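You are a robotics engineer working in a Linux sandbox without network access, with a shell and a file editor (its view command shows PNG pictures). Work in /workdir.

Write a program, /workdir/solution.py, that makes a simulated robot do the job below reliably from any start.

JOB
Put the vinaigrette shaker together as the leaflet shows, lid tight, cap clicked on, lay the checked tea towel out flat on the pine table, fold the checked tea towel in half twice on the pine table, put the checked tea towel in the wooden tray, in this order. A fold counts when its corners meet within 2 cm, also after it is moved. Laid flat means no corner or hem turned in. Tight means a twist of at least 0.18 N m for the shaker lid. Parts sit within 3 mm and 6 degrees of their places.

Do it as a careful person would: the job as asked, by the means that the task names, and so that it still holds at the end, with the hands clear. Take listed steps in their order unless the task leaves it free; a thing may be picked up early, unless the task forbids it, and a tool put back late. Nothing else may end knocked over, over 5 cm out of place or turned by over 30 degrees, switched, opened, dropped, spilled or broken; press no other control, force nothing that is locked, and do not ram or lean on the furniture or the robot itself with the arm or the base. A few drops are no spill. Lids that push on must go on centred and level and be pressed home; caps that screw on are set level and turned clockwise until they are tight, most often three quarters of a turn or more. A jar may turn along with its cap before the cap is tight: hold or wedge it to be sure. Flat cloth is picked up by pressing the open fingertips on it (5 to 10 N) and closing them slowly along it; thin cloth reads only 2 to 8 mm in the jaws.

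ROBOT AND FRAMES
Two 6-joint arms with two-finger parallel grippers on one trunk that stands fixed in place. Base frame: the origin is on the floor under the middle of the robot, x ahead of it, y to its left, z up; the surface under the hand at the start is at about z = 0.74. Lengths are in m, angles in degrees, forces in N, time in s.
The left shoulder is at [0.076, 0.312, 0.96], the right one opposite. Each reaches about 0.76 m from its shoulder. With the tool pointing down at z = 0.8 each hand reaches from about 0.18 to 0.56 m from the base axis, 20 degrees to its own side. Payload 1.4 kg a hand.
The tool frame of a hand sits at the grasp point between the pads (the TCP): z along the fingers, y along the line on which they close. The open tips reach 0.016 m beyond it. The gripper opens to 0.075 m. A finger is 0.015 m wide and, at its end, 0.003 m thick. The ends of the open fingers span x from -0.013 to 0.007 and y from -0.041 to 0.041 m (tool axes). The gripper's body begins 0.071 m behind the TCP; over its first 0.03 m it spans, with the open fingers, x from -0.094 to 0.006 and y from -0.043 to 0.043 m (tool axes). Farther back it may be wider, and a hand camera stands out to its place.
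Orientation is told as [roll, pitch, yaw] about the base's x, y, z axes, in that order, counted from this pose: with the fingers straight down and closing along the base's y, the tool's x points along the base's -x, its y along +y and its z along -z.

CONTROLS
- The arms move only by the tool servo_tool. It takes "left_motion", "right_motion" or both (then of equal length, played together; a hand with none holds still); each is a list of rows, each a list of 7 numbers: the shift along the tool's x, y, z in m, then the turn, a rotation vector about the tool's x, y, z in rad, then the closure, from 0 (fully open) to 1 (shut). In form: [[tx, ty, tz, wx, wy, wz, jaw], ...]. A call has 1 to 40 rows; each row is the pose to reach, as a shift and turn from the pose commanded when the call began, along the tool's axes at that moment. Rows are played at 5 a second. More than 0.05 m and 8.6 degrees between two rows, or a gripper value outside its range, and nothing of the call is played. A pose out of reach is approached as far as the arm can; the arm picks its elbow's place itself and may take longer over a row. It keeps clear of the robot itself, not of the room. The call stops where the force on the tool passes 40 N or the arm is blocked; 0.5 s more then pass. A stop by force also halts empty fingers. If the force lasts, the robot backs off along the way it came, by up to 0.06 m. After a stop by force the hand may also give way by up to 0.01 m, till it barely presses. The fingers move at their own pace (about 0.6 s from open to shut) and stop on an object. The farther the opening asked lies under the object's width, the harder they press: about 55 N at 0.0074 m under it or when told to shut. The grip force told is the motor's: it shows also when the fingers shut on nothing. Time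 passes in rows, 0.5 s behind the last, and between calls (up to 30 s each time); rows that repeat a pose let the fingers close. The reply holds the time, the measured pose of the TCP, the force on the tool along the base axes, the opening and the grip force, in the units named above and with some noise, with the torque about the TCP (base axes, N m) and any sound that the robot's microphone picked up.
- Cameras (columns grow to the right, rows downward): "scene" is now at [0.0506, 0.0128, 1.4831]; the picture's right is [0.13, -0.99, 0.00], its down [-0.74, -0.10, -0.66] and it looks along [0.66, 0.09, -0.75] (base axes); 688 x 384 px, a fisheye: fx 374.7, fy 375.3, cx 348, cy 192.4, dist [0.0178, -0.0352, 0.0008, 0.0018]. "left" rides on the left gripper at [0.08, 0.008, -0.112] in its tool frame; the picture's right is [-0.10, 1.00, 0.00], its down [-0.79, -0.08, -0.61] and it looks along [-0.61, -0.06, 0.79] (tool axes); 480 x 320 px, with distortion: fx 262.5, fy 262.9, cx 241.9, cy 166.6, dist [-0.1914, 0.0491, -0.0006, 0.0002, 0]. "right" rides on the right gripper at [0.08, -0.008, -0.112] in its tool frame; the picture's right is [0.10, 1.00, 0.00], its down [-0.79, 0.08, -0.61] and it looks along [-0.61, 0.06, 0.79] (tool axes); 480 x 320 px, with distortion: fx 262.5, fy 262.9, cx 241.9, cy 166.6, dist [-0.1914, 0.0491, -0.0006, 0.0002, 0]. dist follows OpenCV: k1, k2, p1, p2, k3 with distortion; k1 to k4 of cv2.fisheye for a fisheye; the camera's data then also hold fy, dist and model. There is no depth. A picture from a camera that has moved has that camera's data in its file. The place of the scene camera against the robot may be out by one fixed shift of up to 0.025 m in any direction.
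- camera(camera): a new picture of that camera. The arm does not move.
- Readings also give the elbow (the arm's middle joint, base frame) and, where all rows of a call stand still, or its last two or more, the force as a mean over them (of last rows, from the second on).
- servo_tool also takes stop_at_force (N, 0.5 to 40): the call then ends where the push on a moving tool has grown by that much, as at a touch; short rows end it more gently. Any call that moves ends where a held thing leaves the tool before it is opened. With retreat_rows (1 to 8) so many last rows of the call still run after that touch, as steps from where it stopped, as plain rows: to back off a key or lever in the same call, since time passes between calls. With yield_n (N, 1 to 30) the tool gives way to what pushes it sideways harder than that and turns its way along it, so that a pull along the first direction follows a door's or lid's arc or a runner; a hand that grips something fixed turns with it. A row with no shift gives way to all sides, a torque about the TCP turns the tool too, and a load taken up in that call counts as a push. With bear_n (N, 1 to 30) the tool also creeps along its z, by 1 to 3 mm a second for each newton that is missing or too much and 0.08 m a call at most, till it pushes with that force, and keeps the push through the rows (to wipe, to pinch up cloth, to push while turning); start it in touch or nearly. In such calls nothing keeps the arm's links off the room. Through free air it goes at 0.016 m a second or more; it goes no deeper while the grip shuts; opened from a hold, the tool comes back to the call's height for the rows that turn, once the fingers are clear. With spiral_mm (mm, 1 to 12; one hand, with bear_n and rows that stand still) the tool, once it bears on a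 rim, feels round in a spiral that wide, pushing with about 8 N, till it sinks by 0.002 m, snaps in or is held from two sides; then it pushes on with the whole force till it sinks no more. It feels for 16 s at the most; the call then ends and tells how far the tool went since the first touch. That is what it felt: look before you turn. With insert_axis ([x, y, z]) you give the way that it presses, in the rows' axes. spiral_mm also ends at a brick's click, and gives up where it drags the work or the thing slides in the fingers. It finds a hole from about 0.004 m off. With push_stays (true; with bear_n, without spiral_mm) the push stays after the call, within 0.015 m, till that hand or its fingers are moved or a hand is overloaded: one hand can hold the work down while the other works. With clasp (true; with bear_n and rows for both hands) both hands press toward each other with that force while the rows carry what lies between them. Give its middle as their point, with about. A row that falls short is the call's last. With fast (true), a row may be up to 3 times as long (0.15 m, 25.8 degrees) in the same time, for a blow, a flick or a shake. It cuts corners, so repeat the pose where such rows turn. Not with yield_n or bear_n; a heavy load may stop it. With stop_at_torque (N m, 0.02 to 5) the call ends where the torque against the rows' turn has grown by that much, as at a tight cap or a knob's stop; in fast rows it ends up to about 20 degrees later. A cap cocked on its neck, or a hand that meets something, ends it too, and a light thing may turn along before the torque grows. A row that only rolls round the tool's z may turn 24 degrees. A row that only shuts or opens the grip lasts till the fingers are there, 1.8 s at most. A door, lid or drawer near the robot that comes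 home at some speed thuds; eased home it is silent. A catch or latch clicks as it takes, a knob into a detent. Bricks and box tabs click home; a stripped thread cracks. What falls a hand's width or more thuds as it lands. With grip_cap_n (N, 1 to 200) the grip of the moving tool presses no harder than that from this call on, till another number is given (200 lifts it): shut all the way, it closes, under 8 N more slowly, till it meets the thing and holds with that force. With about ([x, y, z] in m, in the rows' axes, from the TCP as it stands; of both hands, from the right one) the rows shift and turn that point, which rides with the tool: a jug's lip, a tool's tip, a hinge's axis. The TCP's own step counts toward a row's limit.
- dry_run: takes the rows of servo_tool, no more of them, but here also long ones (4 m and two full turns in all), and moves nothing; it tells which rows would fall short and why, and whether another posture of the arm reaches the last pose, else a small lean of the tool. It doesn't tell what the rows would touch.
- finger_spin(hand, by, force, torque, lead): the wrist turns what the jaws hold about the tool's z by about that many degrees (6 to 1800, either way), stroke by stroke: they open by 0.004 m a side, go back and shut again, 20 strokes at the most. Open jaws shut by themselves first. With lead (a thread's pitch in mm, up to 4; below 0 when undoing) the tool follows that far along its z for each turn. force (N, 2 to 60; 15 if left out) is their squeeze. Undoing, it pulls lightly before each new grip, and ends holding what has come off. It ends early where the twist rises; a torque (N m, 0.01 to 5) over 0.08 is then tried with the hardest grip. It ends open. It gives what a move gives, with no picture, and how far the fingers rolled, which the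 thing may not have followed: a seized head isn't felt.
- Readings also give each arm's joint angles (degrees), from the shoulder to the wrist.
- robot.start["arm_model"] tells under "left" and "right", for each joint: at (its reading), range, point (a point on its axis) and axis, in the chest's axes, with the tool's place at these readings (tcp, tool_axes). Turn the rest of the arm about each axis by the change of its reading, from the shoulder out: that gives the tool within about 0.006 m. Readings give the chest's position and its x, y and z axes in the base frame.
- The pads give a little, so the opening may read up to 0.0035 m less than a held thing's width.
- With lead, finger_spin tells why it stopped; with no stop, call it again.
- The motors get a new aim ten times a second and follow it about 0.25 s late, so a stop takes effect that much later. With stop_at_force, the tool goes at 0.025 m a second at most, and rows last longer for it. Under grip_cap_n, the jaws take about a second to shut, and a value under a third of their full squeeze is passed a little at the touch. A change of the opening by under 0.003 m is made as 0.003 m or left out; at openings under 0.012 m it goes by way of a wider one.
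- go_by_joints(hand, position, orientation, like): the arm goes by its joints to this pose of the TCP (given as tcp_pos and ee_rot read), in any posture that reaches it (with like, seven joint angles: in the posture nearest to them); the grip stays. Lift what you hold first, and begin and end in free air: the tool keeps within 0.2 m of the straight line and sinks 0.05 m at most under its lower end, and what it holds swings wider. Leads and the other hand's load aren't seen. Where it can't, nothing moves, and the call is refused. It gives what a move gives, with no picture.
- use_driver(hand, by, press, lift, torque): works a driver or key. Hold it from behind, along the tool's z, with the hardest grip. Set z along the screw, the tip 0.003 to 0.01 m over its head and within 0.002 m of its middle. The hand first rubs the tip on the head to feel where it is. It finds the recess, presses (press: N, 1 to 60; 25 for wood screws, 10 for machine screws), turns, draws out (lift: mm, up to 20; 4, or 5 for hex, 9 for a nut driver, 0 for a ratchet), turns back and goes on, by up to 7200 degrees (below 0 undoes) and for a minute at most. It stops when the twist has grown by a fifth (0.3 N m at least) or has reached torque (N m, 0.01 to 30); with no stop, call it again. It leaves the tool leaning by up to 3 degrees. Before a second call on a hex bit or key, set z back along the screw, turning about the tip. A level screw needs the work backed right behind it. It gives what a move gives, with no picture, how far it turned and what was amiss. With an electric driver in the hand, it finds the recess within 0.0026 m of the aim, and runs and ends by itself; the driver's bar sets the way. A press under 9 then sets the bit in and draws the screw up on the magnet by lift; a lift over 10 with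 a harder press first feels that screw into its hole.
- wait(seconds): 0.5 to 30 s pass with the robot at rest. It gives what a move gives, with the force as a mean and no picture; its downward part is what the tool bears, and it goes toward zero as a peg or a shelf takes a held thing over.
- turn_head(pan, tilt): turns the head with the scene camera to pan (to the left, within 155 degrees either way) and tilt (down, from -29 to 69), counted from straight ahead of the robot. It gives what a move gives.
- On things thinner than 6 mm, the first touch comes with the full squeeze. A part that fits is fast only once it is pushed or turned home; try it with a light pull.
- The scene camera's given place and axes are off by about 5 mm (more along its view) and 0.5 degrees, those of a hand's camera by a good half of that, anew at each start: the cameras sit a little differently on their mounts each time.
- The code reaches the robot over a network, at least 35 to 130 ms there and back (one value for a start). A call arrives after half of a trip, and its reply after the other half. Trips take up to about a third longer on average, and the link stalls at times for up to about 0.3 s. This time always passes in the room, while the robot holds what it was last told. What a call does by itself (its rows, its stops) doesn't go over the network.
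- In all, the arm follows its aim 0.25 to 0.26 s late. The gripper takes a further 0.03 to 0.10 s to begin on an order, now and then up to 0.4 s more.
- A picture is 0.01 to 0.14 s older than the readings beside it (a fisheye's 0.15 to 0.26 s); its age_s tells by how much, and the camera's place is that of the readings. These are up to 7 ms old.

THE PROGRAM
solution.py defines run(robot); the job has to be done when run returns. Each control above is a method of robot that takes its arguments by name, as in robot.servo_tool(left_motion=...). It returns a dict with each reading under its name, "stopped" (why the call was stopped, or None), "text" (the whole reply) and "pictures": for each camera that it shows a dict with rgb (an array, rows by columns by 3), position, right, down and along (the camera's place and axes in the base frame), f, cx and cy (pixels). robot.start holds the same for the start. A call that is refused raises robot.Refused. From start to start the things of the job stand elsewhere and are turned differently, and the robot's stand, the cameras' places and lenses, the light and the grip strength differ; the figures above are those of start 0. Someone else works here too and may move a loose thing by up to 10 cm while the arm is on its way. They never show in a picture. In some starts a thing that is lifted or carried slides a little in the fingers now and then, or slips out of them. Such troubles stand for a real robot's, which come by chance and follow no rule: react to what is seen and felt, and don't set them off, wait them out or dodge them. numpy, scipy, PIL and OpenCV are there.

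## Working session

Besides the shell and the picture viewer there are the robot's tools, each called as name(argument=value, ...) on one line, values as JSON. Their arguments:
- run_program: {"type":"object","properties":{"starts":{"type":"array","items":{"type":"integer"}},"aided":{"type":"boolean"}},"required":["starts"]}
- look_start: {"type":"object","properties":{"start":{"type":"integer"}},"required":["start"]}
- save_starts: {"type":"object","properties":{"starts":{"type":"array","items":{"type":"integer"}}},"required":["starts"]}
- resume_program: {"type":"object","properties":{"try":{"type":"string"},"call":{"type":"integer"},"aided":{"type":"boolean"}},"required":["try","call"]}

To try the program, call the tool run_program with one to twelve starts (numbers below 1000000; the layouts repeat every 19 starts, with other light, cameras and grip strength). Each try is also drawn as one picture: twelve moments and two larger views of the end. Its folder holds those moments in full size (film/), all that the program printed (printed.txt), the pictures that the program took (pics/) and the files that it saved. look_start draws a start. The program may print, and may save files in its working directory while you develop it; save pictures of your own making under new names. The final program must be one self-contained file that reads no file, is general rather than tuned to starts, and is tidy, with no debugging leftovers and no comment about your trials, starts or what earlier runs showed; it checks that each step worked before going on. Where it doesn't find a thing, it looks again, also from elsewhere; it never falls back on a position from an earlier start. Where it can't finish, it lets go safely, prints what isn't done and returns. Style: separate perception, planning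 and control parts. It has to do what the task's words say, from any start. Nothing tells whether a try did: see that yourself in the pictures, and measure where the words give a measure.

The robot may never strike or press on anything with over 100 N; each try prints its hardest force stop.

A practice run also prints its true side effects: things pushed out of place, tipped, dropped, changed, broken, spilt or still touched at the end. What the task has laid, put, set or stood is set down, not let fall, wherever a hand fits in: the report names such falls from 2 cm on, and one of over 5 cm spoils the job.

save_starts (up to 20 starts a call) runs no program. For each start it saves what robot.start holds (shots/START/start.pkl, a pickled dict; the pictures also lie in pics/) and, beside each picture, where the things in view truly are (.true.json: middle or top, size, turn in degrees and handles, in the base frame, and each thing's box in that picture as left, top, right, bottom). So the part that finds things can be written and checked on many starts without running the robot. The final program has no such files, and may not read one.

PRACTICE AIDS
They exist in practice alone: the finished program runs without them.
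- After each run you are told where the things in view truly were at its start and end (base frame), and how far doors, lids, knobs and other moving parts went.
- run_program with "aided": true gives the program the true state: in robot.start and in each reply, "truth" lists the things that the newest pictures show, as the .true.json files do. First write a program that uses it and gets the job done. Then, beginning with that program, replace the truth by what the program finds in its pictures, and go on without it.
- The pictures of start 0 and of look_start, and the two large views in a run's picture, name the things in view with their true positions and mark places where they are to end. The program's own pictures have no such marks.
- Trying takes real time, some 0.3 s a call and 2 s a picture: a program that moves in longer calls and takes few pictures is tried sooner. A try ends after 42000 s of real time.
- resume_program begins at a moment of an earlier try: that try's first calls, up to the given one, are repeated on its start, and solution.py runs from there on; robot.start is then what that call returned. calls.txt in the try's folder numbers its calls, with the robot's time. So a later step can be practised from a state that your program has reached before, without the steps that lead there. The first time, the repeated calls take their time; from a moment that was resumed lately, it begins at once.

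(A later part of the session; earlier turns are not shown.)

```bash
cd /workdir/dev; cat src/64_stow.py src/50_job.py; cat y9.py y3.py y1.py build.py
```

```text
class Stower(ClothHandler):
    """Moves the folded towel into the tray without letting it hang. The sheet's axis runs from its corners to its crease."""

    ROOM, BITE, LIFT = 0.12, 0.02, 0.05

    def slide(self, sheet, place, turn):
        """Presses on the towel, slides its middle to a place and turns it there."""
        right, yaw = self.rig.right, np.clip(-turn, -60, 90)
        poses = {right: tips_at(sheet.at(0, 0), tool_axes(yaw))}
        self.hover(poses)
        self.press_on(poses, WIDEST, 8, 0.005)
        for shift, angle in (place - sheet.at(0, 0), 0), (0, turn / 2), (0, turn / 2):
            self.level([right], WIDEST)
            pose = right.target.shifted(shift + UP * 0.0008 * (right.force[2] - 7))
            self.rig.straight({right: pose.turned(rotation(UP * angle), pose.to_base(TIPS))}, pace=0.012, push={right: right.load}, free=False)
            trace("slid", right.force)  #DBG
        self.rig.relax(right)
        self.release(right, gap=WIDEST)
        park(self.rig, right)

    def square_up(self, sheet):
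        """Brings the towel to lie beside the tray, with its crease toward it."""
        tray = self.layout.tray
        for _ in range(4):
            place, turn = tray.at(0, TRAY_SIZE[1] / 2 + self.ROOM + sheet.half(0)), wrap(tray.yaw - 90 - sheet.yaw)
            trace("square", mm(sheet.at(0, 0) - place), round(turn), two(sheet.yaw), level=0)  #DBG
            if abs(turn) < 6 and norm(sheet.at(0, 0) - place) < 0.02:
                return sheet
            self.slide(sheet, place, turn)
            sheet = Sheet(self.survey(), sheet.yaw + 0.85 * turn)
        raise Trouble("the folded towel does not slide into place")

    def take_crease(self, sheet):
        """Slides a finger under the middle of the crease and shuts the hand on all four layers."""
        right, inward, edge = self.rig.right, -heading(sheet.yaw), sheet.at(sheet.size[0] / 2, 0)
        way = rotation(UP * 25) @ inward
        start = scooping(edge - way * 0.025 + inward * 0.01, sheet.yaw + 90, 0.04)
        self.rig.travel(right, start.raised(0.04), hold=0)
        sag = self.press_on({right: start}, 0.04, 4.5, 0.005)[right]
        spy("edge", right)  #DBG
        for step, push in ((0, 0.8 * way - 2 * UP), (0.03, 1.5 * (way - UP))):
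            self.rig.straight({right: right.pose.shifted(way * step)}, pace=0.005, least=2, push={right: push}, free=False, stop_at_force=15)
        spy("under", right); trace("under", mm((right.pose.p - start.p) @ inward - 0.013), two(sheet.yaw), mm(C().mean(0)), level=0)  #DBG
        self.rig.straight({right: right.pose.raised(0.003)}, least=2, free=False)
        self.work_jaws({right: right.target.shifted(-right.target.R[:, 1] * 0.01)}, 0, rows=4)
        self.grips[right] = Grip(station_of(right), sheet.yaw + 180, sag)
        spy("shut", right); trace("shut", right.opening, two(sheet.yaw), mm(C().mean(0)), level=0)  #DBG
        self.check_grips()

    def draw_in(self):
        """Draws the towel low over the tray's wall."""
        right, tray, wall = self.rig.right, self.layout.tray, TRAY_SIZE[1] / 2
        way = [(wall + 0.07, 0.7 * self.LIFT), (wall, self.LIFT), (0.05, self.LIFT), (0, 0.9 * self.LIFT), (self.BITE + 0.02 - wall, 0.03)]
        for across, height in way:
            self.carry({right: [self.grips[right].station(tray.at(0.005, across, TABLE + height), tray.yaw + 90, heading(tray.yaw - 90) * 10)]}, 0.012)
            spy("on"); trace("on", mm(across), two(tray.yaw - 90), level=0)  #DBG
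        self.grips.clear()
        self.work_jaws({right: right.target}, 0.022, rows=4)
        self.rig.straight({right: right.target.backed(0.035)}, pace=0.006, hold=0)
        self.release(right, gap=0.022)
        park(self.rig, right)

    def stow(self, sheet):
        sheet = self.square_up(sheet)
        mark("turned", self)  #DBG
        self.take_crease(sheet)
        self.draw_in()
        sheet = Sheet(self.survey(), self.layout.tray.yaw - 90)
        trace("stowed", mm(sheet.size), mm(sheet.sides()), two(sheet.yaw), level=0)  #DBG


# ======================================================================================
# The job
# ======================================================================================

def park(rig, *arms):
    rig.follow({arm: [parking(arm)] for arm in arms or rig.arms}, pace=0.04, gap=WIDEST)


def calibrate(rig):
    """Calibrates arms and cameras. Returns the table's layout and the views of the board."""
    park(rig)
    rig.call("turn_head", pan=0, tilt=58)
    overview = rig.look()
    board, tray = find_board(overview), find_tray(overview)
    if board is None or tray is None:
        raise Trouble("the board or the tray is not to be seen")
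    fit = Calibration(rig.arms, board, tray)
    fit.add(None, overview, fit.BOARD, fit.TRAY)
    tours = {rig.right: [(pose, fit.TRAY) for pose in tray_viewpoints(rig.right, tray)], rig.left: []}
    for arm, tour in tours.items():
        for pose, slab in tour + [(pose, fit.BOARD) for pose in board_viewpoints(arm, board)]:
            rig.follow({arm: [pose]}, hold=3)
            fit.add(arm, rig.look(arm), slab)
        park(rig, arm)
    fit.solve((40, 25, 12, 6), [fit.BOARD])
    fit.solve((16, 10, 6, 3, 3), [fit.BOARD, fit.TRAY])
    trace("calibrated", fit.x.round(1), [fit.support(arm) for arm in (None, *rig.arms)])  #DBG
    keep("fit", rig.arms, board, tray)  #DBG
    rig.scene_error = fit.scene_error(fit.x)
    for arm in rig.arms:
        arm.errors, arm.mount = fit.errors(arm, fit.x), fit.mount(arm, fit.x)
    for shot in fit.shots:
        shot.view.pose = fit.camera(shot.arm, shot.view, fit.x)
    layout = Layout(overview, fit.slab(fit.BOARD, fit.x), fit.slab(fit.TRAY, fit.x))
    return layout, [shot.view for shot in fit.shots if fit.BOARD in shot.cues]
RNG=np.random.default_rng(1)
def pick(*a): return a[RNG.integers(len(a))]
ORD=[np.arange(4)]
def order():
    a=C(); ORD[0]=np.argsort((a[:,0]>a[:,0].mean())*2+(a[:,1]<a[:,1].mean()))
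def rel(way):
    c=C()[ORD[0]]; return np.c_[c@np.array([heading(way),heading(way+90)]).T,c[:,2]-TABLE]
def terse(*a): return str(a).replace(',','').replace("'",'')[1:-1]
def one(way=80):
    c=rel(way); return terse(mm((c[0]-c[1])[:2]),mm((c[2]-c[3])[:2]),'z',mm(c[:,2]))
def two(way=-35):
    c=rel(way)[[1,0,2,3]]; return terse(mm((c[1:]-c[0])[:,:2]),'z',mm(c[:,2]),'max',mm(norm(c[:,None]-c).max()))

def F2(job):
    S=Sheet(job.survey(),0); a=C(); ORD[0]=np.lexsort((a[:,2],a[:,0]>a[:,0].mean())); trace('f1',one(S.yaw),level=0)
    S=other(job,SecondFold).fold(S); trace('fold2',mm(S.size),mm(S.raggedness()),two(S.yaw),level=0); mark('fold2',job); return S

def takes(job,*options):
    rig=job.rig; L,R=rig.arms
    for job.GATHER in options:
        S=Sheet(job.survey(),0); a=C(); ORD[0]=np.lexsort((a[:,2],a[:,0]>a[:,0].mean())); trace('f1',job.GATHER,one(S.yaw),mm(S.corner(-1,-1).tip),level=0)
        m=job.raise_ruck(S); job.take_corners(m,job.reach_under(m,S.yaw),S.yaw); job.flap(S.yaw); job.grips.clear()
        rig.relax(L); rig.straight({L:L.target.raised(0.04)},pace=0.012,hold=0)
        rig.straight({R:R.target.shifted(vec(0.015,0.01,0.04))},pace=0.01,hold=3); job.flap(S.yaw)
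        rig.straight({R:scooping(S.corner(-1,-1).tip+vec(0.018,0.012,0.01),S.yaw,0)},pace=0.01); rig.straight({R:R.target.raised(0.004)},gap=0.012); rig.straight({R:R.target.shifted(vec(0.01,-0.03,0.01))},pace=0.008)
        job.release(L,R); park(rig)
class OutOfTime(BaseException): pass
BUDGET=[900]; CYC=[0]; _mark=mark
def now(): return next((c[2]['time'] for c in LOG['calls'][::-1] if 'time' in c[2]),0)
def mark(name,job):
    _mark('abcdefghijklmnop'[CYC[0]]+name,job)
    if name.startswith('laid'):
        o=TRUTH['checked tea towel']['lies_open']
        if now()>BUDGET[0]-(0 if o>0.94 else 100 if o>0.75 else 250): raise OutOfTime
RNG=np.random.default_rng(1)
def pick(*a): return a[RNG.integers(len(a))]
ORD=[np.arange(4)]
def order():
    a=C(); ORD[0]=np.argsort((a[:,0]>a[:,0].mean())*2+(a[:,1]<a[:,1].mean()))
def rel(way):
    c=C()[ORD[0]]; return np.c_[c@np.array([heading(way),heading(way+90)]).T,c[:,2]-TABLE]
def terse(*a): return str(a).replace(',','').replace("'",'')[1:-1]
def one(way=80):
    c=rel(way); return terse(mm((c[0]-c[1])[:2]),mm((c[2]-c[3])[:2]),'z',mm(c[:,2]))
def two(way=-35):
    c=rel(way)[[1,0,2,3]]; return terse(mm((c[1:]-c[0])[:,:2]),'z',mm(c[:,2]),'max',mm(norm(c[:,None]-c).max()))
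def looks(job,tip,inward):
    with contextlib.suppress(Trouble): job.close_look(tip)
    park(job.rig)
def pats(job,S,*which):
    for w in which:
        c=S.corner(*w); arm=min(job.rig.arms,key=lambda a:norm(c.tip-a.chain.base))
        if norm(job.rig.other(arm).target.p-parking(job.rig.other(arm)).p)>0.05: park(job.rig,job.rig.other(arm))
        job.pat({arm:c})
    park(job.rig)
def lay(job,span,geo,word,show,n,pull):
    for k in range(n):
        o=dict(back=pick(15,45),drag=pick(0.0,0.02,0.05),doubt=pick(0.01,0.02),floor=pick(0.004,0.014),grip=pick(0.15,0.4,0.9))
        if k==n-1: o=dict(back=40,drag=0.025,doubt=0.015,floor=0.008,grip=0.4)
        job.lay_doubled(span,*geo,pull,**o,again=k>0); trace(word,k,*o.values(),show())
def F1(job,S):
    job.RIDGE_GAP,job.RIDGE_FORCE=pick(0.056,0.074),11; geo=job.take_across(S); pull=pick(1.5,4)
    span=job.lift_doubled(geo[0]+0.045,pull); lay(job,span,geo,'lay1',one,4,pull)
    job.leave_crease(80,0.05); S=Sheet(job.survey(),0); trace('fold1',job.RIDGE_GAP,pull,mm(S.size),one(),level=0); mark('fold1',job)
    if pick(0,1):
        pats(job,S,(-1,1),(1,1)); S=Sheet(job.survey(),0); trace('iron1',mm(S.size),one(),level=0); mark('iron1',job)
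    return S
def F2(job,S):
    job.RIDGE_GAP,job.RIDGE_FORCE=0.074,pick(12,20); o=dict(inset=pick(0.006,0.012),pitch=27); geo=job.take_again(S,**o); pull=pick(1,3)
    span=job.lift_doubled(geo[0]+0.045,pull); lay(job,span,geo,'lay2',two,4,pull); wipe=pick(0,0.05)
    job.leave_crease(-35,wipe); S=Sheet(job.survey(),-35); trace('fold2',job.RIDGE_FORCE,o['inset'],pull,wipe,mm(S.size),two(),level=0); mark('fold2',job)
    pats(job,S,(1,-1)); S=Sheet(job.survey(),-35); trace('iron2',mm(S.size),two(),level=0)
    pats(job,S,(-1,-1)); S=Sheet(job.survey(),-35); trace('pat2',mm(S.size),two(),level=0); mark('pat2',job)
    c=S.corner(-1,-1); looks(job,c.tip+c.inward*0.02,c.inward); return S
def cycle(job,*hints):
    S=job.spread(*hints); order(); mark('flat',job); trace('flat',round(now()),ORD[0][0],terse(mm(C()[:,2]-TABLE),*sides()[1:6:2]),level=0)
    S=F2(other(job,Folder),F1(other(job,Folder),S))
    return [S.corner(-1,-1)]
def towels(job):
    hints=[]
    with contextlib.suppress(OutOfTime):
        for CYC[0] in range(12):
            try: hints=cycle(job,*hints)
            except Trouble as t:
                trace('TROUBLE',str(t)[:60],traceback.extract_tb(t.__traceback__)[3].name,level=0); hints=[]
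                job.grips={a:Grip(station_of(a),0,0) for a in job.rig.arms if a.gap<0.004}; job.free_hands()
def body(robot):
    global RNG
    RNG=np.random.default_rng(int(robot.start['pictures']['scene']['rgb'].sum()))
    rig=Rig(robot); layout,views=calibrate(rig); job=ShakerJob(rig,layout,views); arm=rig.left
    for kind in sorted(job.parts,key=lambda k:not k.tall):
        if kind in job.parts and plan_spread(layout).distance(job.parts[kind].middle)<0.03+0.07*kind.tall:
            try:
                part=job.upright(kind); job.pick(kind,plan_grasp(arm,part,job.room(kind))); job.put(standing(kind,plan_stand(arm,job.room())))
            except Trouble as t: trace('clearing',t); job.free_hands()
    park(rig); PARTS[0]=job.parts; trace('cleared',now()); towels(Spreader(rig,layout,job.parts.values()))
def toss(job,kind,turn):
    arm,rig=job.arm,job.rig; part=job.locate(kind); room=job.room(kind); out=arm.outward(part.middle)
    opts=[(awkwardness(arm,p,room,gap_for(kind)),p,l) for l in (-40,-30,-20,-10,0) for p in [Pose(part.at(0.013),tool_axes(out,l)).backed(0.009)]]
    c,p,l=next((o for o in opts if o[0]<99),opts[-1]); job.pick(kind,p if c<99 else plan_grasp(arm,part,room))
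    site=plan_site(arm,room,part); out=arm.outward(site)
    Ps=[Pose(at_height(site,0.86)+heading(out)*d,tool_axes(out+side,lean,out+turn2)) for lean in (100,90,80,70,60) for d in (0,0.04,0.08) for turn2 in (0,30,-30,60,-60) for side in (turn2,turn2+90,turn2-90)]
    P=next(P for P in Ps if min(arm.margin(P),arm.margin(P.raised(0.08)))>5 and awkwardness(arm,P,room,WIDEST)<99)
    trace(P.p,site,lean_of(P)); rig.travel(arm,P.raised(0.08)); rig.straight({arm:P})
    job.held=None
    try: rig.grip([arm],WIDEST)
    except Trouble: pass
    park(rig,arm); rig.look(); trace('tossed',truths(kind.name))
def shaker_first(robot,tossing=False):
    rig=Rig(robot); layout,views=calibrate(rig); job=ShakerJob(rig,layout,views)
    checkpoint('cal',rig,(layout,job.parts))
    for kind,turn in ((STRAINER,140),(LID,140),(CAP,140))*tossing:
        try: toss(job,kind,turn)
        except Trouble as t: trace('toss failed',t); job.free_hands()
    for k,(name,step) in enumerate(job.steps()):
        for tries in range(4):
            try: step(); break
            except Trouble as t:
                trace('TROUBLE',name,str(t)[:70],level=0); job.free_hands()
            except Exception: trace(traceback.format_exc()[-350:],level=0); job.free_hands()
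        else: break
    park(rig); rig.look(); trace(truths()); PARTS[0]=job.parts; checkpoint('done',rig,(layout,job.parts))
    return rig,layout,job.parts
def stow(job,**o):
    S=Sheet(job.survey(),-35); job.turn_to_tray(S); S=Sheet(job.survey(),job.layout.tray.yaw-90); trace('turned',mm(S.size),*uv(S.yaw)); mark('turned',job)
    job.draw_in(S,**o); job.survey(); trace('stowed',*uv(S.yaw),level=0); mark('stowed',job)
def folds(job,S,d1=0.0,d2=0.0):
    job.fold_across(S,d1); S=Sheet(job.survey(),0); trace('fold1',mm(S.size),*uv(S.yaw),level=0); mark('fold1',job)
    job.fold_again(S,d2); S=Sheet(job.survey(),-35); trace('fold2',mm(S.size),*uv(S.yaw),level=0); mark('fold2',job)
def towel(job,rounds=5):
    S=job.spread(rounds); mark('flat',job); folds(other(job,Folder),S); stow(other(job,Stower))
def body(robot):
    odd=int(robot.start['pictures']['scene']['rgb'][::7,::7].sum())%2
    rig,layout,parts=shaker_first(robot,not odd); towel(Spreader(rig,layout,parts.values()))
"""build.py final | build.py EXPERIMENT.py [try checkpoint]"""
import sys, glob, pickle, zlib, base64
def source(debug):
    s = ''.join(open(f).read() for f in sorted(glob.glob('/workdir/dev/src/*.py')))
    if debug: return s + open('/workdir/dev/dbg.py').read()
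    return ''.join(l for l in s.splitlines(True) if '#DBG' not in l)
if __name__ == '__main__':
    if sys.argv[1] == 'final': s = source(False)
    else:
        s = source(True)
        if len(sys.argv) > 2:
            blobs = {}
            for item in sys.argv[2:]:
                run, name = item.split(':'); run = glob.glob(f'/workdir/runs/{run}*')[0]; log = pickle.load(open(f'{run}/log.pkl', 'rb')); st = log['states'][name]
                first = log.get('call0', 0); t = [c[2]['time'] for c in log['calls'][:st[0] - first] if 'time' in c[2]][-1]
                blobs[t] = base64.b64encode(zlib.compress(pickle.dumps(st))); print('resume', run.split('/')[-1], 'call', st[0], 't', t)
            s += f'\nBLOBS = {blobs!r}\n'
        s += '\n' + open(sys.argv[1]).read() + '\ndef run(robot): debug_run(robot, body)\n'
    compile(s, 'solution.py', 'exec'); open('/workdir/solution.py', 'w').write(s)
```

```bash
cd /workdir/dev; cat src/32_cloth_planning.py src/26_cloth.py
```

```text
TIPS = vec(-0.001, 0, 0.016)
USUAL_TOWEL, NEAREST_HEM = (0.35, 0.49), 0.225
PRESS_DEPTH = 0.025


def plan_spread(layout):
    """Where the towel is to lie, with a long hem toward the robot: off the tray, and off the board if it can be."""
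    options, paper = [], cKDTree(WORKTOP.points(0)[layout.leaflet][:, :2])
    tray, board = (slab.outline(0.02)[0] for slab in (layout.tray, layout.board))
    for y, yaw in itertools.product(np.arange(-0.25, 0.1, 0.005), range(-6, 7, 2)):
        spread = Slab(vec(NEAREST_HEM + 0.005 + USUAL_TOWEL[0] / 2, y), yaw, USUAL_TOWEL)
        wants = (3 * (0.03 - spread.distance(tray).min()), 0.025 - spread.distance(board).min(),
                 0.06 - paper.query(spread.outline(0.03)[0])[0].min())
        options.append((np.square(np.maximum(wants, 0)).sum() + (yaw / 300) ** 2 + (y / 30) ** 2, spread))
    return best(options)


def room_beyond(layout, spread):
    """How far from the middle of its place, away from the robot, the towel may hang without touching the leaflet."""
    paper = (WORKTOP.points(0)[layout.leaflet][:, :2] - spread.centre) @ spread.axes.T
    ahead = paper[abs(paper[:, 1]) < spread.size[1] / 2 + 0.02, 0]
    return min(ahead.min(initial=1.0) - 0.015, 0.615 - spread.centre[0])


def lane(layout):
    """Between which values of y the pine is bare, from the tray to the board."""
    return layout.tray.corners()[:, 1].max(), layout.board.corners()[:, 1].min()


def tips_at(point, axes):
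    """The tool's pose in which the fingertips stand on a point."""
    return Pose(point - axes @ TIPS + UP * 0.007 * abs(axes[2, 0]), axes)


def yaw_of(pose):
    """The yaw that a tool would have if it were swung to point down."""
    return bearing(-(rotation_between(pose.R[:, 2], -UP) @ pose.R[:, 0]))


def lean_of(pose):
    return unit(at_height(pose.R[:, 2], 0)) * angle_between(pose.R[:, 2], -UP)


@dataclass
class Station:
    """Where a hand that carries cloth is to have its fingertips, and its yaw.

    `lean` is the level vector, in degrees, along which it would like to point its fingers.
    """
    point: np.ndarray
    yaw: float
    lean: np.ndarray

    def toward(self, other, share):
        return Station(*(a + (b - a) * share for a, b in zip(vars(self).values(), vars(other).values())))

    @property
    def fingers(self):
        return rotation(np.cross(self.lean, UP)) @ -UP


UPRIGHT = np.zeros(3)


def station_of(arm):
    """The station of an arm's target. The yaw is counted on from the arm's outward bearing."""
    pose, out = arm.target, arm.outward(arm.target.p)
    return Station(pose.to_base(TIPS), out + wrap(yaw_of(pose) - out), lean_of(pose))


@dataclass
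class Grip:
    """How a hand took the cloth: its station, the bearing from there into the cloth, and how high the table read."""
    taken: Station
    inward: float
    sag: float

    def station(self, point, inward, lean=UPRIGHT):
        """The station at a point in which the cloth leaves the fingers as it did, but at the bearing `inward`."""
        turn = wrap(inward - self.inward)
        return Station(point + UP * self.sag, self.taken.yaw + turn, rotation(UP * turn) @ self.taken.lean + lean)


def subdivided(ways):
    """The ways, {arm: [Station]}, from where the arms are and in short steps that they take together."""
    ways = {arm: [station_of(arm)] + way for arm, way in ways.items()}
    counts = np.max([[math.ceil(max(norm(b.point - a.point) / 0.04, abs(b.yaw - a.yaw) / 15, 0.5))
                      for a, b in zip(way, way[1:])] for way in ways.values()], axis=0)
    return {arm: [a.toward(b, k / count) for a, b, count in zip(way, way[1:], counts) for k in range(1, count + 1)]
            for arm, way in ways.items()}


def strain(arms, postures, stations):
    """How much {arm: joint angles} miss {arm: Station} and crowd the robot itself, as residuals."""
    residuals, postures = [], {arm: postures.get(arm, arm.goal) for arm in arms}
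    for arm, station in stations.items():
        pose = arm.chain.true_pose(postures[arm], arm.errors)
        body, wrist = pose.to_base(BODY_CORNERS), pose.to_base(Chain.WRIST) - arm.chain.base
        residuals += [(pose.to_base(TIPS) - station.point) / 0.0002, wrap(yaw_of(pose) - station.yaw) / 2,
                      (pose.R[:, 2] - station.fingers) / 0.4, max(0.06 - wrist @ heading(postures[arm][0]), 0) / 0.004,
                      np.maximum(10 - np.minimum(postures[arm] - Chain.LOW, Chain.HIGH - postures[arm]), 0) / 1.5,
                      np.maximum(0.012 - body_gaps(arm.chain.balls(postures[arm])), 0) / 0.002,
                      np.maximum(0.012 - np.minimum(platform_gaps(body), body[:, 2] - TABLE - TRAY_HEIGHT), 0) / 0.002]
    return vec(*residuals, np.maximum(0.036 - arm_gaps(postures), 0) / 0.004)


def plan_carry(arms, ways):
    """The poses along {arm: [Station]}. The hands lean as far as reach and the room between them call for."""
    tracks, routes, count = subdivided(ways), {arm: [] for arm in ways}, len(ways)
    low, high = np.tile(Chain.LOW + 2, count), np.tile(Chain.HIGH - 2, count)
    joints = np.clip(vec(*(arm.goal for arm in tracks)), low + 0.1, high - 0.1)
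    for stations in zip(*tracks.values()):
        stations, last = dict(zip(tracks, stations)), joints
        joints = least_squares(lambda q: vec(strain(arms, dict(zip(tracks, q.reshape(-1, 6))), stations), (q - last) / 40),
                               last, bounds=(low, high), x_scale=10, ftol=1e-3, max_nfev=25).x
        for (arm, station), q in zip(stations.items(), joints.reshape(-1, 6)):
            routes[arm].append(arm.chain.true_pose(q, arm.errors))
            if norm(routes[arm][-1].to_base(TIPS) - station.point) > 0.03:
                raise Trouble(f"the {arm.name} arm does not reach {np.round(station.point, 2)}")
    return routes


def footing(layout, point, margin=0.008):
    """The point on the table, or on the board where that lies within a margin."""
    return at_height(point, TABLE + BOARD_HEIGHT * (layout.board.distance(point) < margin))


def plan_pinch(arms, arm, point, yaws, room, gap):
    """A pose with both fingertips level on a point, at one of the yaws, a list of (cost, yaw); or None."""
    options, point = [], footing(room.layout, point)
    for (cost, yaw), pitch in itertools.product(yaws, (0, 8, -8, 16, -16, 24, -24, 32, -32, 40, -40)):
        pose = tips_at(point, tool_axes(yaw, pitch))
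        cost += abs(pitch) / 16 + awkwardness(arm, pose, room, gap, sink=PRESS_DEPTH)
        if cost < math.inf:
            spare = min(arm_gap(arms, {arm: each}) for each in (pose, pose.raised(0.04)))
            options.append((cost + 8 * max(1 - spare / 0.04, 0) if spare > 0.005 else math.inf, pose))
    return best(options)


def astride(corner, facing=None):
    """The yaws at which the fingers stand on either side of a corner; by choice with the camera
    over the cloth if `facing` is true, and on the other side if it is false."""
    inward = bearing(corner.inward)
    return [(abs(turn) / 12 + 6 * (facing is not None and facing != (side == 180)), inward + side + turn)
            for side in (0, 180) for turn in (0, 15, -15, 30, -30, 45, -45)]


def first_corners(cloth):
    """Where to take a heap, in the order of how likely each place is one of the towel's own corners."""
    if not len(cloth.contour):
        return []
    corners = sorted(cloth.corners, key=lambda corner: (not corner.sound, corner.angle > 105, abs(corner.angle - 90) if corner.sound else -corner.tip[0]))
    tips = [replace(tip, inward=heading(way + 180)) for way in (0, -90, 90, 180) if (tip := cloth.tip_toward(heading(way)))]
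    lies_ahead = np.ptp(cloth.contour[:, 0]) > np.ptp(cloth.contour[:, 1])
    return [corner for corner in corners if corner.sound] + tips[:int(lies_ahead)] + corners + tips


def upper_half(cloth, left, right):
    """Which half lies on top when the towel trails toward the robot, doubled between corners at these two points.

    It is the one whose stripes show in the middle: 1 if its corner lies to the left, -1 to the right, 0 if unsure.
    """
    way = bearing(left - right)
    checks = (cloth.checks - (left + right)[:2] / 2) @ np.array([heading(way)[:2], heading(way + 90)[:2]]).T
    checks = checks[(abs(checks[:, 0]) < 0.13) & (checks[:, 1] < 0.08)]
    pairs = cKDTree(checks).query_pairs(1.3 * CHECK, output_type="ndarray")
    slants = np.angle((checks[pairs[:, 1]] - checks[pairs[:, 0]]) @ (1, 1j), deg=True) % 180
    families = [slants[abs(slants - middle) < 30] for middle in (45, 135)]
    if min(map(len, families)) < 4:
        return 0
    skew = 180 - sum(map(np.median, families))
    trace("upper", skew)  #DBG
    return int(np.sign(skew)) if abs(skew) > 4 else 0


def third_corner(cloth, held, upper):
    """The corner of the upper half when the towel is doubled between two hands at {arm: point}.

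    Returns the arm that a short hem joins to it, and the corner; None if it does not show.
    """
    options = []
    for corner, (arm, other) in itertools.product(cloth.corners, itertools.permutations(held)):
        if arm.side != -upper and 0.38 < norm(corner.tip - held[other]) < 0.49 and 0.18 < norm(corner.tip - held[arm]) < 0.36:
            run = len(cloth.run_to(corner).points)
            trace("third", arm.name, round(corner.angle), corner.sound, run, near_truth(corner.tip, 0.03))  #DBG
            options.append((-run if run >= (4 if upper else 18) else math.inf, (arm, corner)))
    return best(options)


def plan_landing(arms, arm, station, onward, room):
    """The station, leant so that both fingertips stand level on the table and can go on by a shift."""
    pose = plan_pinch(arms, arm, station.point + onward, [(abs(turn) / 8, station.yaw + turn) for turn in (0, 15, -15, 30, -30)], room, 0.05)
    if pose is None:
        return station
    return Station(station.point, station.yaw + wrap(yaw_of(pose) - station.yaw), lean_of(pose))


def plan_setting_down(layout, stations):
    """The ways on which hands at {arm: Station} draw a towel to the middle of the bare pine."""
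    middle, points = np.mean(lane(layout)), [station.point for station in stations.values()]
    half = min(norm(points[0] - points[-1]) / 2, 0.2)
    asides = (half, half) if len(points) > 1 else (-0.08, 0.1)
    return {arm: [replace(station, point=at_height(station.point, max(station.point[2], TABLE + 0.12)))]
            + [Station(vec(x, middle + arm.side * aside, TABLE + height), np.clip(station.yaw, -70, 70), UPRIGHT)
               for x, aside, height in zip((0.34, 0.46), asides, (0.3, 0.08))] for arm, station in stations.items()}


@dataclass
class Ridge:
    """Where a hand gathers a sheet along its edge: at a spot counted from the middle, and `inset` in from there at the
    bearing `inward` from the sheet's axis. The fingers point `pitch` degrees, give or take `leeway`, into the cloth."""
    spot: np.ndarray
    inward: float
    inset: float = 0.012
    pitch: float = 0
    leeway: float = 22


def plan_ridge(arm, point, inward, room, gap, pitch, leeway):
    """A pose that gathers the cloth along a hem, with the fingers pointing about `pitch` into the cloth; or None."""
    poses = [(lean * side, tips_at(footing(room.layout, point), tool_axes(inward + 90 - 90 * side, lean)))
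             for side in (1, -1) for lean in range(-42, 43, 3)]
    return best((((lean - pitch) / leeway) ** 2 + 0.5 * awkwardness(arm, pose, room, gap, sink=PRESS_DEPTH), pose) for lean, pose in poses)


def plan_stroke(arms, arm, corner, room, gap):
    """The poses of fingertips that start on the cloth and turn a raised corner outward and down; or None."""
    yaws = [(abs(turn) / 45, arm.outward(corner.tip) + turn) for turn in range(-90, 91, 15)]
    for last in (0.012, 0.02):
        end = corner.tip + corner.inward * last
        if pose := plan_pinch(arms, arm, end, yaws, room, gap):
            arc = (0.06, 0), (0.058, 0.005), (0.046, 0.006), (0.037, 0.014), (0.027, 0.018), (last + 0.005, 0.014), (last, 0.007), (last, 0)
            return [pose.shifted(footing(room.layout, corner.tip + corner.inward * inside, 0.02 if height else 0.008)
                                 - footing(room.layout, end) + UP * height) for inside, height in arc]
    return None


def plan_view(arms, arm, point, room, way=-UP):
    """The pose from which a hand's camera sees a point over its fingertips, as nearly along `way` as it can; or None."""
    ray, options = arm.mount.R @ unit(vec(0, -0.33, 1)), []
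    for slant, spin in itertools.product(range(-20, 51, 10), range(0, 360, 15)):
        sight = rotation(np.cross(heading(arm.outward(point)), UP) * slant) @ way
        axes = rotation(sight * spin) @ rotation_between(ray, sight)
        pose = Pose(point - 0.21 * sight - axes @ arm.mount.p, axes)
        cost = abs(slant) / 4 + awkwardness(arm, pose, room, WIDEST, 0.02)
        if cost < math.inf and arm_gap(arms, {arm: pose}) > 0.03:
            options.append((cost, pose))
    return best(options)


def giving_way(arms, holder, other, poses):
    """The pose in which a hand keeps its fingertips where they are and leaves the other arm room for its poses."""
    stations, postures = {holder: station_of(holder)}, [other.joints_for(pose) for pose in poses]
    fit = least_squares(lambda q: vec(*(strain(arms, {holder: q, other: posture}, stations) for posture in postures)),
                        np.clip(holder.goal, Chain.LOW + 2.1, Chain.HIGH - 2.1), bounds=(Chain.LOW + 2, Chain.HIGH - 2),
                        x_scale=10, ftol=1e-3, max_nfev=40)
    return holder.chain.true_pose(fit.x, holder.errors)


def rolled(pose, angle):
    """The pose, tipped about its fingertips so that one finger comes down and the other goes up."""
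    return pose.turned(rotation(unit(np.cross(pose.R[:, 1], UP)) * angle), pose.to_base(TIPS))


def draping(height, tension):
    """How far short of its end a hand is that holds cloth at this height, with the weight of `tension` pulling it back."""
    hanging = math.sqrt(height * height + 2 * height * tension)
    return hanging - tension * math.asinh(hanging / tension)


def laying(drop, drag, doubt=0.02, floor=0.008, grip=0.4):
    """The (distance from the end, height) stations of hands that lay out cloth which hangs `drop` below them.

    They glide in at a shallow angle, so that the table draws the hem out instead of turning it under,
    and then go `drag` farther than the cloth is long, so that it stays taut.
    """
    glide = [(-4 * doubt - 0.005, drop + doubt), (-4 * doubt, drop + doubt - 0.01), (0, drop - doubt - 0.01)]
    stations = [(ahead - drop - drag, height) for ahead, height in glide]
    for height in np.arange(drop - doubt - 0.035, floor + 0.017, -0.025):
        ahead = -drag * math.sqrt(height / drop) - draping(height, grip * (drop - height))
        stations.append((max(ahead, stations[-1][0]), height))
    return stations + [(0, floor)]


def scooping(point, yaw, gap):
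    """The pose of a right hand that reaches under a hem which runs at the bearing `yaw`, with its lower fingertip on a point.

    The fingers slant along the hem, which keeps the hand's camera off the robot.
    """
    axes = tool_axes(yaw, 45, yaw + 90) @ rotation(vec(0, 18, 0))
    return Pose(point - axes @ (TIPS - vec(0, gap / 2 + 0.002, 0)), axes)


def folding_over(rise):
    """The (distance from the lower edge, height, slope) stations of an edge that is laid back over cloth that lies.

    The more they `rise`, the longer the upper half gets. They end beyond the lower edge, which draws the upper half taut.
    """
    return [(0.2, 0.165 + rise, 90), (0.107, 0.124 + rise, 72), (0.048, 0.068 + rise / 2, 32), (-0.012, 0.014, 0)]


CLOTH = Grid((0.15, 0.72), (-0.76, 0.5), 0.002)
CLOTH_LEVEL = TABLE + 0.002
CHECK = 0.04


@dataclass
class Corner:
    """A corner of the cloth's outline: its tip, its bisector and the angle between its sides.

    It is `sound` if it lies flat and the stripes run along its sides, so that it is one of the towel's own.
    """
    tip: np.ndarray
    inward: np.ndarray
    angle: float = 180
    sound: bool = False


def contour_of(mask, grid):
    """The outline of a mask, anticlockwise, with a point every millimetre."""
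    contours, _ = cv2.findContours(mask.astype(np.uint8), cv2.RETR_EXTERNAL, cv2.CHAIN_APPROX_NONE)
    if not contours or cv2.contourArea(max(contours, key=len)) * grid.cell ** 2 < 4e-4:
        return np.zeros((0, 2))
    points = ndimage.gaussian_filter1d(grid.place(max(contours, key=len)[:, 0, ::-1]), 1.2, axis=0, mode="wrap")
    points = np.vstack([points, points[:1]])
    marks = np.r_[0, np.cumsum(norm(np.diff(points, axis=0)))]
    points = np.array([np.interp(np.arange(0, marks[-1], 0.001), marks, column) for column in points.T]).T
    return points if cross2(points, np.roll(points, -1, 0)).sum() > 0 else points[::-1]


def line_through(points):
    """A point on the line that fits the points best, and its direction from first to last."""
    way = np.linalg.svd(points - points.mean(0), full_matrices=False)[2][0]
    return points.mean(0), way * np.sign(way @ (points[-1] - points[0]))


def corners_of(contour, reach=35, bluntest=130):
    """The jutting corners of a contour, judged by `reach` millimetres of each side."""
    if len(contour) < 3 * reach:
        return []
    back, ahead = (unit(np.roll(contour, shift, 0) - contour) for shift in (reach, -reach))
    angles = np.degrees(np.arctan2(cross2(ahead, back), (ahead * back).sum(1))) % 360
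    corners = []
    for index in np.flatnonzero((angles == ndimage.minimum_filter1d(angles, reach + 1, mode="wrap")) & (angles < bluntest)):
        (a, u), (b, v) = (line_through(contour.take(index + way * np.arange(6, reach + 1), 0, mode="wrap"))
                          for way in (1, -1))
        tip = a + u * cross2(b - a, v) / max(cross2(u, v), 1e-6)
        if norm(tip - contour[index]) > 0.008:
            tip, u, v = contour[index], ahead[index], back[index]
        corners.append(Corner(vec(tip, TABLE), vec(unit(u + v), 0), angle_between(u, v)))
    return corners


def checks_in(red, mask, grid):
    """The middles of the red squares in which the towel's stripes cross."""
    red = ndimage.gaussian_filter(red, 0.0028 / grid.cell)
    peaks = np.argwhere((red == ndimage.maximum_filter(red, round(0.016 / grid.cell) | 1)) & mask & (red > 0.2))
    peaks = peaks[((peaks > 0) & (peaks < np.array(red.shape) - 1)).all(1)]
    if not len(peaks):
        return np.zeros((0, 2))
    peaks = peaks[red[tuple(peaks.T)] > 0.62 * np.percentile(red[tuple(peaks.T)], 80)]
    middle = red[tuple(peaks.T)]
    sides = np.array([[red[tuple((peaks + way * step).T)] for step in np.eye(2, dtype=int)] for way in (-1, 1)])
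    return grid.place(peaks + ((sides[1] - sides[0]) / np.maximum(4 * middle - 2 * sides.sum(0), 1e-6)).T)


class Weave:
    """A run of checks that belong to one unbroken piece of the cloth, grown from one of them.

    `weft` holds their places on the cloth itself and `points` those on the table.
    """

    def __init__(self, checks, seed, yaw, slack=0.007):
        self.weft, self.points = np.zeros((0, 2)), np.zeros((0, 2))
        if not len(checks):
            return
        tree, self.axes = cKDTree(checks), np.array([heading(yaw)[:2], heading(yaw + 90)[:2]])
        taken = {(0, 0): tree.query(seed[:2])[1]}
        while len(taken) > len(self.points):
            self.weft, self.points = CHECK * np.array(list(taken)), checks[list(taken.values())]
            for cell in sorted({(i + a, j + b) for i, j in taken for a, b in ((1, 0), (-1, 0), (0, 1), (0, -1))} - set(taken)):
                miss, index = tree.query(self.place(CHECK * vec(cell)))
                if miss < slack and index not in taken.values():
                    taken[cell] = index

    def _near(self, spot):
        """The affine map from the cloth to the table that holds about a spot on the cloth."""
        offsets = self.weft - spot
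        weights = 1 / (1 + (norm(offsets) / 0.05) ** 4)
        design = np.c_[offsets, np.ones(len(offsets))]
        stiff = np.diag([1, 1, 0]) * 2e-4 * weights.max()
        return np.linalg.solve(design.T * weights @ design + stiff,
                               design.T * weights @ self.points + stiff[:, :2] @ self.axes)

    def place(self, spot):
        """Where a spot of the cloth lies on the table."""
        return self._near(spot)[2]

    def spot(self, place):
        """Which spot of the cloth lies at a place on the table."""
        spot = self.weft[np.argmin(norm(self.points - place[:2]))]
        for _ in range(2):
            local = self._near(spot)
            spot = spot + np.linalg.solve(local[:2].T, place[:2] - local[2])
        return spot


class Cloth:
    """The towel as one view shows it, taken to lie on the table."""

    def __init__(self, view, layout, grid=CLOTH):
        colours = Colours(view)
        self.grid, self.eye, self.mask = grid, view.pose.p, layout.towel(view, grid)
        self.contour = contour_of(self.mask, grid)
        self.area = self.mask.sum() * grid.cell ** 2
        self.checks = checks_in(view.from_above(colours.red, grid, CLOTH_LEVEL), self.mask, grid)
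        shown = view.from_above((~colours.dark).astype(np.float32), grid) > 0.9
        shown[[0, -1]] = shown[:, [0, -1]] = False
        self.shown = grown(shown, -round(0.006 / grid.cell))
        self.corners = [replace(corner, sound=self._sound(corner)) for corner in corners_of(self.contour) if self.shows(corner.tip[None])[0]]

    def _sound(self, corner):
        near, yaw = self.checks[norm(self.checks - (corner.tip + corner.inward * 0.045)[:2]) < 0.065], bearing(corner.inward) + 45
        return (abs(corner.angle - 92) < 25 and len(Weave(near, corner.tip + corner.inward * 0.035, yaw).points) > 3
                and abs(weave_yaw(near, yaw) - yaw) < 14)

    def run_to(self, corner):
        """The unbroken run of checks that ends at a corner."""
        return Weave(self.checks, corner.tip + corner.inward * 0.035, bearing(corner.inward) + 45)

    def shows(self, points):
        """Which of the points are in the picture and not behind a gripper."""
        return ndimage.map_coordinates(self.shown, self.grid.cells(points).T, order=0)

    def raised(self, point, z):
        """Where that which shows at a point of the table is if it has this height."""
        return point + (self.eye - point) * (z - point[2]) / (self.eye[2] - point[2])

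    def corner_near(self, guess, within):
        """The corner that is most like an expected one, or None."""
        return best((norm(corner.tip - guess.tip) + angle_between(corner.inward, guess.inward) / 3000, corner)
                    for corner in self.corners
                    if norm(corner.tip - guess.tip) < within and angle_between(corner.inward, guess.inward) < 60)

    def edge_offset(self, start, along, outward, span, within=0.02):
        """How far the outline lies outward of an expected edge, over a span of its length; or None."""
        offsets = self.contour - start[:2]
        course = unit(np.roll(self.contour, -5, 0) - np.roll(self.contour, 5, 0))
        on_edge = (abs(offsets @ along[:2] - np.mean(span)) < np.ptp(span) / 2) & (abs(offsets @ outward[:2]) < within)
        on_edge &= (cross2(outward, course) > 0.85) & self.shows(self.contour)
        return np.median(offsets[on_edge] @ outward[:2]) if on_edge.sum() > 8 else None

    def tip_toward(self, way, near=None, within=1.0):
        """The part of the outline that juts out farthest this way, or None."""
        points = self.contour if near is None else self.contour[norm(self.contour - near[:2]) < within]
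        if not len(points):
            return None
        tip = vec(points[np.argmax(points @ way[:2])], TABLE)
        cells = self.grid.points(TABLE)[self.mask]
        return Corner(tip, unit(cells[norm(cells - tip) < 0.035].mean(0) - tip))

    def corner_toward(self, way, near=None, within=1.0):
        """The corner that points this way; failing that the outline's blunt tip; or None."""
        tip = self.tip_toward(way, near, within)
        return tip and (self.corner_near(Corner(tip.tip, -way), 0.03) or tip)

    def top(self):
        """The largest run of checks, which is that of the layer on top."""
        weaves, seeds = [Weave(self.checks[:0], None, 0)], self.checks
        while len(seeds) > 3 and len(weaves) < 9:
            seed = seeds[np.argmin(norm(seeds - seeds.mean(0)))]
            weaves.append(Weave(self.checks, seed, weave_yaw(self.checks[norm(self.checks - seed) < 0.065], 0), 0.005))
            seeds = seeds[cKDTree(weaves[-1].points).query(seeds)[0] > 0]
        return max(weaves, key=lambda weave: len(weave.points))


def weave_yaw(checks, about):
    """The bearing of the stripes that run nearest to the bearing `about`."""
    pairs = cKDTree(checks).query_pairs(1.15 * CHECK, output_type="ndarray")
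    steps = (checks[pairs[:, 1]] - checks[pairs[:, 0]]) @ (1, 1j)
    return about + wrap(np.angle((steps ** 4).sum(), deg=True) / 4 - about, 90)


class Sheet:
    """Cloth that lies as a rectangle, open or folded, measured on the weave of its top layer."""

    def __init__(self, cloth, yaw):
        if len(cloth.checks) < 9:
            raise Trouble("the towel's checks do not show")
        self.cloth, self.yaw = cloth, weave_yaw(cloth.checks, yaw)
        self.weave = Weave(cloth.checks, cloth.checks.mean(0), self.yaw)
        rim = np.array([self.weave.spot(point) for point in cloth.contour[::3]])
        low, high = np.percentile(rim, (4, 96), axis=0)
        shares = (2 * rim - low - high) / (high - low)
        low, high = np.array([[np.median(rim[side * shares[:, axis] >= abs(shares).max(1), axis]) for axis in (0, 1)]
                              for side in (-1, 1)])
        self.middle, self.size = (low + high) / 2, high - low
        self.rim = rim - self.middle

    def at(self, along, across):
        """Where the spot lies that is so far from the middle, along the stripes of `yaw` and to their left."""
        return vec(self.weave.place(self.middle + (along, across)), TABLE)

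    def half(self, axis):
        """Half of the sheet's true length along one of its axes."""
        end = np.eye(2)[axis] * self.size / 2
        return norm(self.at(*end) - self.at(*-end)) / 2

    def corner(self, along, across):
        """The corner that lies to these sides, 1 or -1, of the middle."""
        return Corner(self.at(*self.size / 2 * (along, across)), -heading(self.yaw + bearing((along, across))), 90, True)

    def sides(self):
        """How long the shorter of the two sides along each axis is."""
        tips = np.array([[self.corner(along, across).tip for across in (-1, 1)] for along in (-1, 1)])
        return vec(*(norm(np.diff(tips, axis=axis)).min() for axis in (0, 1)))

    def raggedness(self):
        """How far the outline falls short of the rectangle at most, at a side or at a corner."""
        corners = np.array(list(itertools.product((-0.5, 0.5), repeat=2))) * self.size
        return max(-(abs(self.rim) - self.size / 2).max(1).min(), cKDTree(self.rim).query(corners)[0].max())

    def seen_again(self, spot, cloth):
        """Where a spot, counted from the middle, lies in a closer view of the cloth; None if that view differs."""
        if len(cloth.checks) < 4:
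            return None
        misses, matches = cKDTree(cloth.checks).query(self.weave.points)
        anchor = np.argmin(norm(self.weave.points - self.at(*spot)[:2]) + 2 * misses)
        weave = Weave(cloth.checks, cloth.checks[matches[anchor]], self.yaw)
        if len(weave.points) < 4 or misses[anchor] > 0.024:
            return None
        return vec(weave.place(self.middle + spot - self.weave.weft[anchor]), TABLE)


def find_mouth(view, guess, yaw):
    """Where a ruck opens in a hem that runs at the bearing `yaw`, seen from outside the hem; None if it does not open."""
    along, across = heading(yaw), heading(yaw + 90)
    places, depths = np.arange(-0.028, 0.028, 0.001), np.arange(-0.015, 0.025, 0.0005)
    points = guess + places[:, None, None] * along + depths[:, None] * across
    edge = depths[np.argmax(sample(Colours(view).cloth, view.project(points)) > 0.45, axis=1)]
    hem = np.linspace(np.median(edge[:4]), np.median(edge[-4:]), len(edge))
    notch = np.clip(edge - hem - 0.001, 0, 0.004)
    trace("mouth", mm(edge - hem)[::2], mm(hem.mean()), notch.sum() and mm(np.average(places, weights=notch)))  #DBG
    return guess + along * np.average(places, weights=notch) + across * hem.mean() if notch.sum() > 0.002 else None


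def patch(point, reach=0.1):
    return Grid((point[0] - reach, point[0] + reach), (point[1] - reach, point[1] + reach), 0.001)
```

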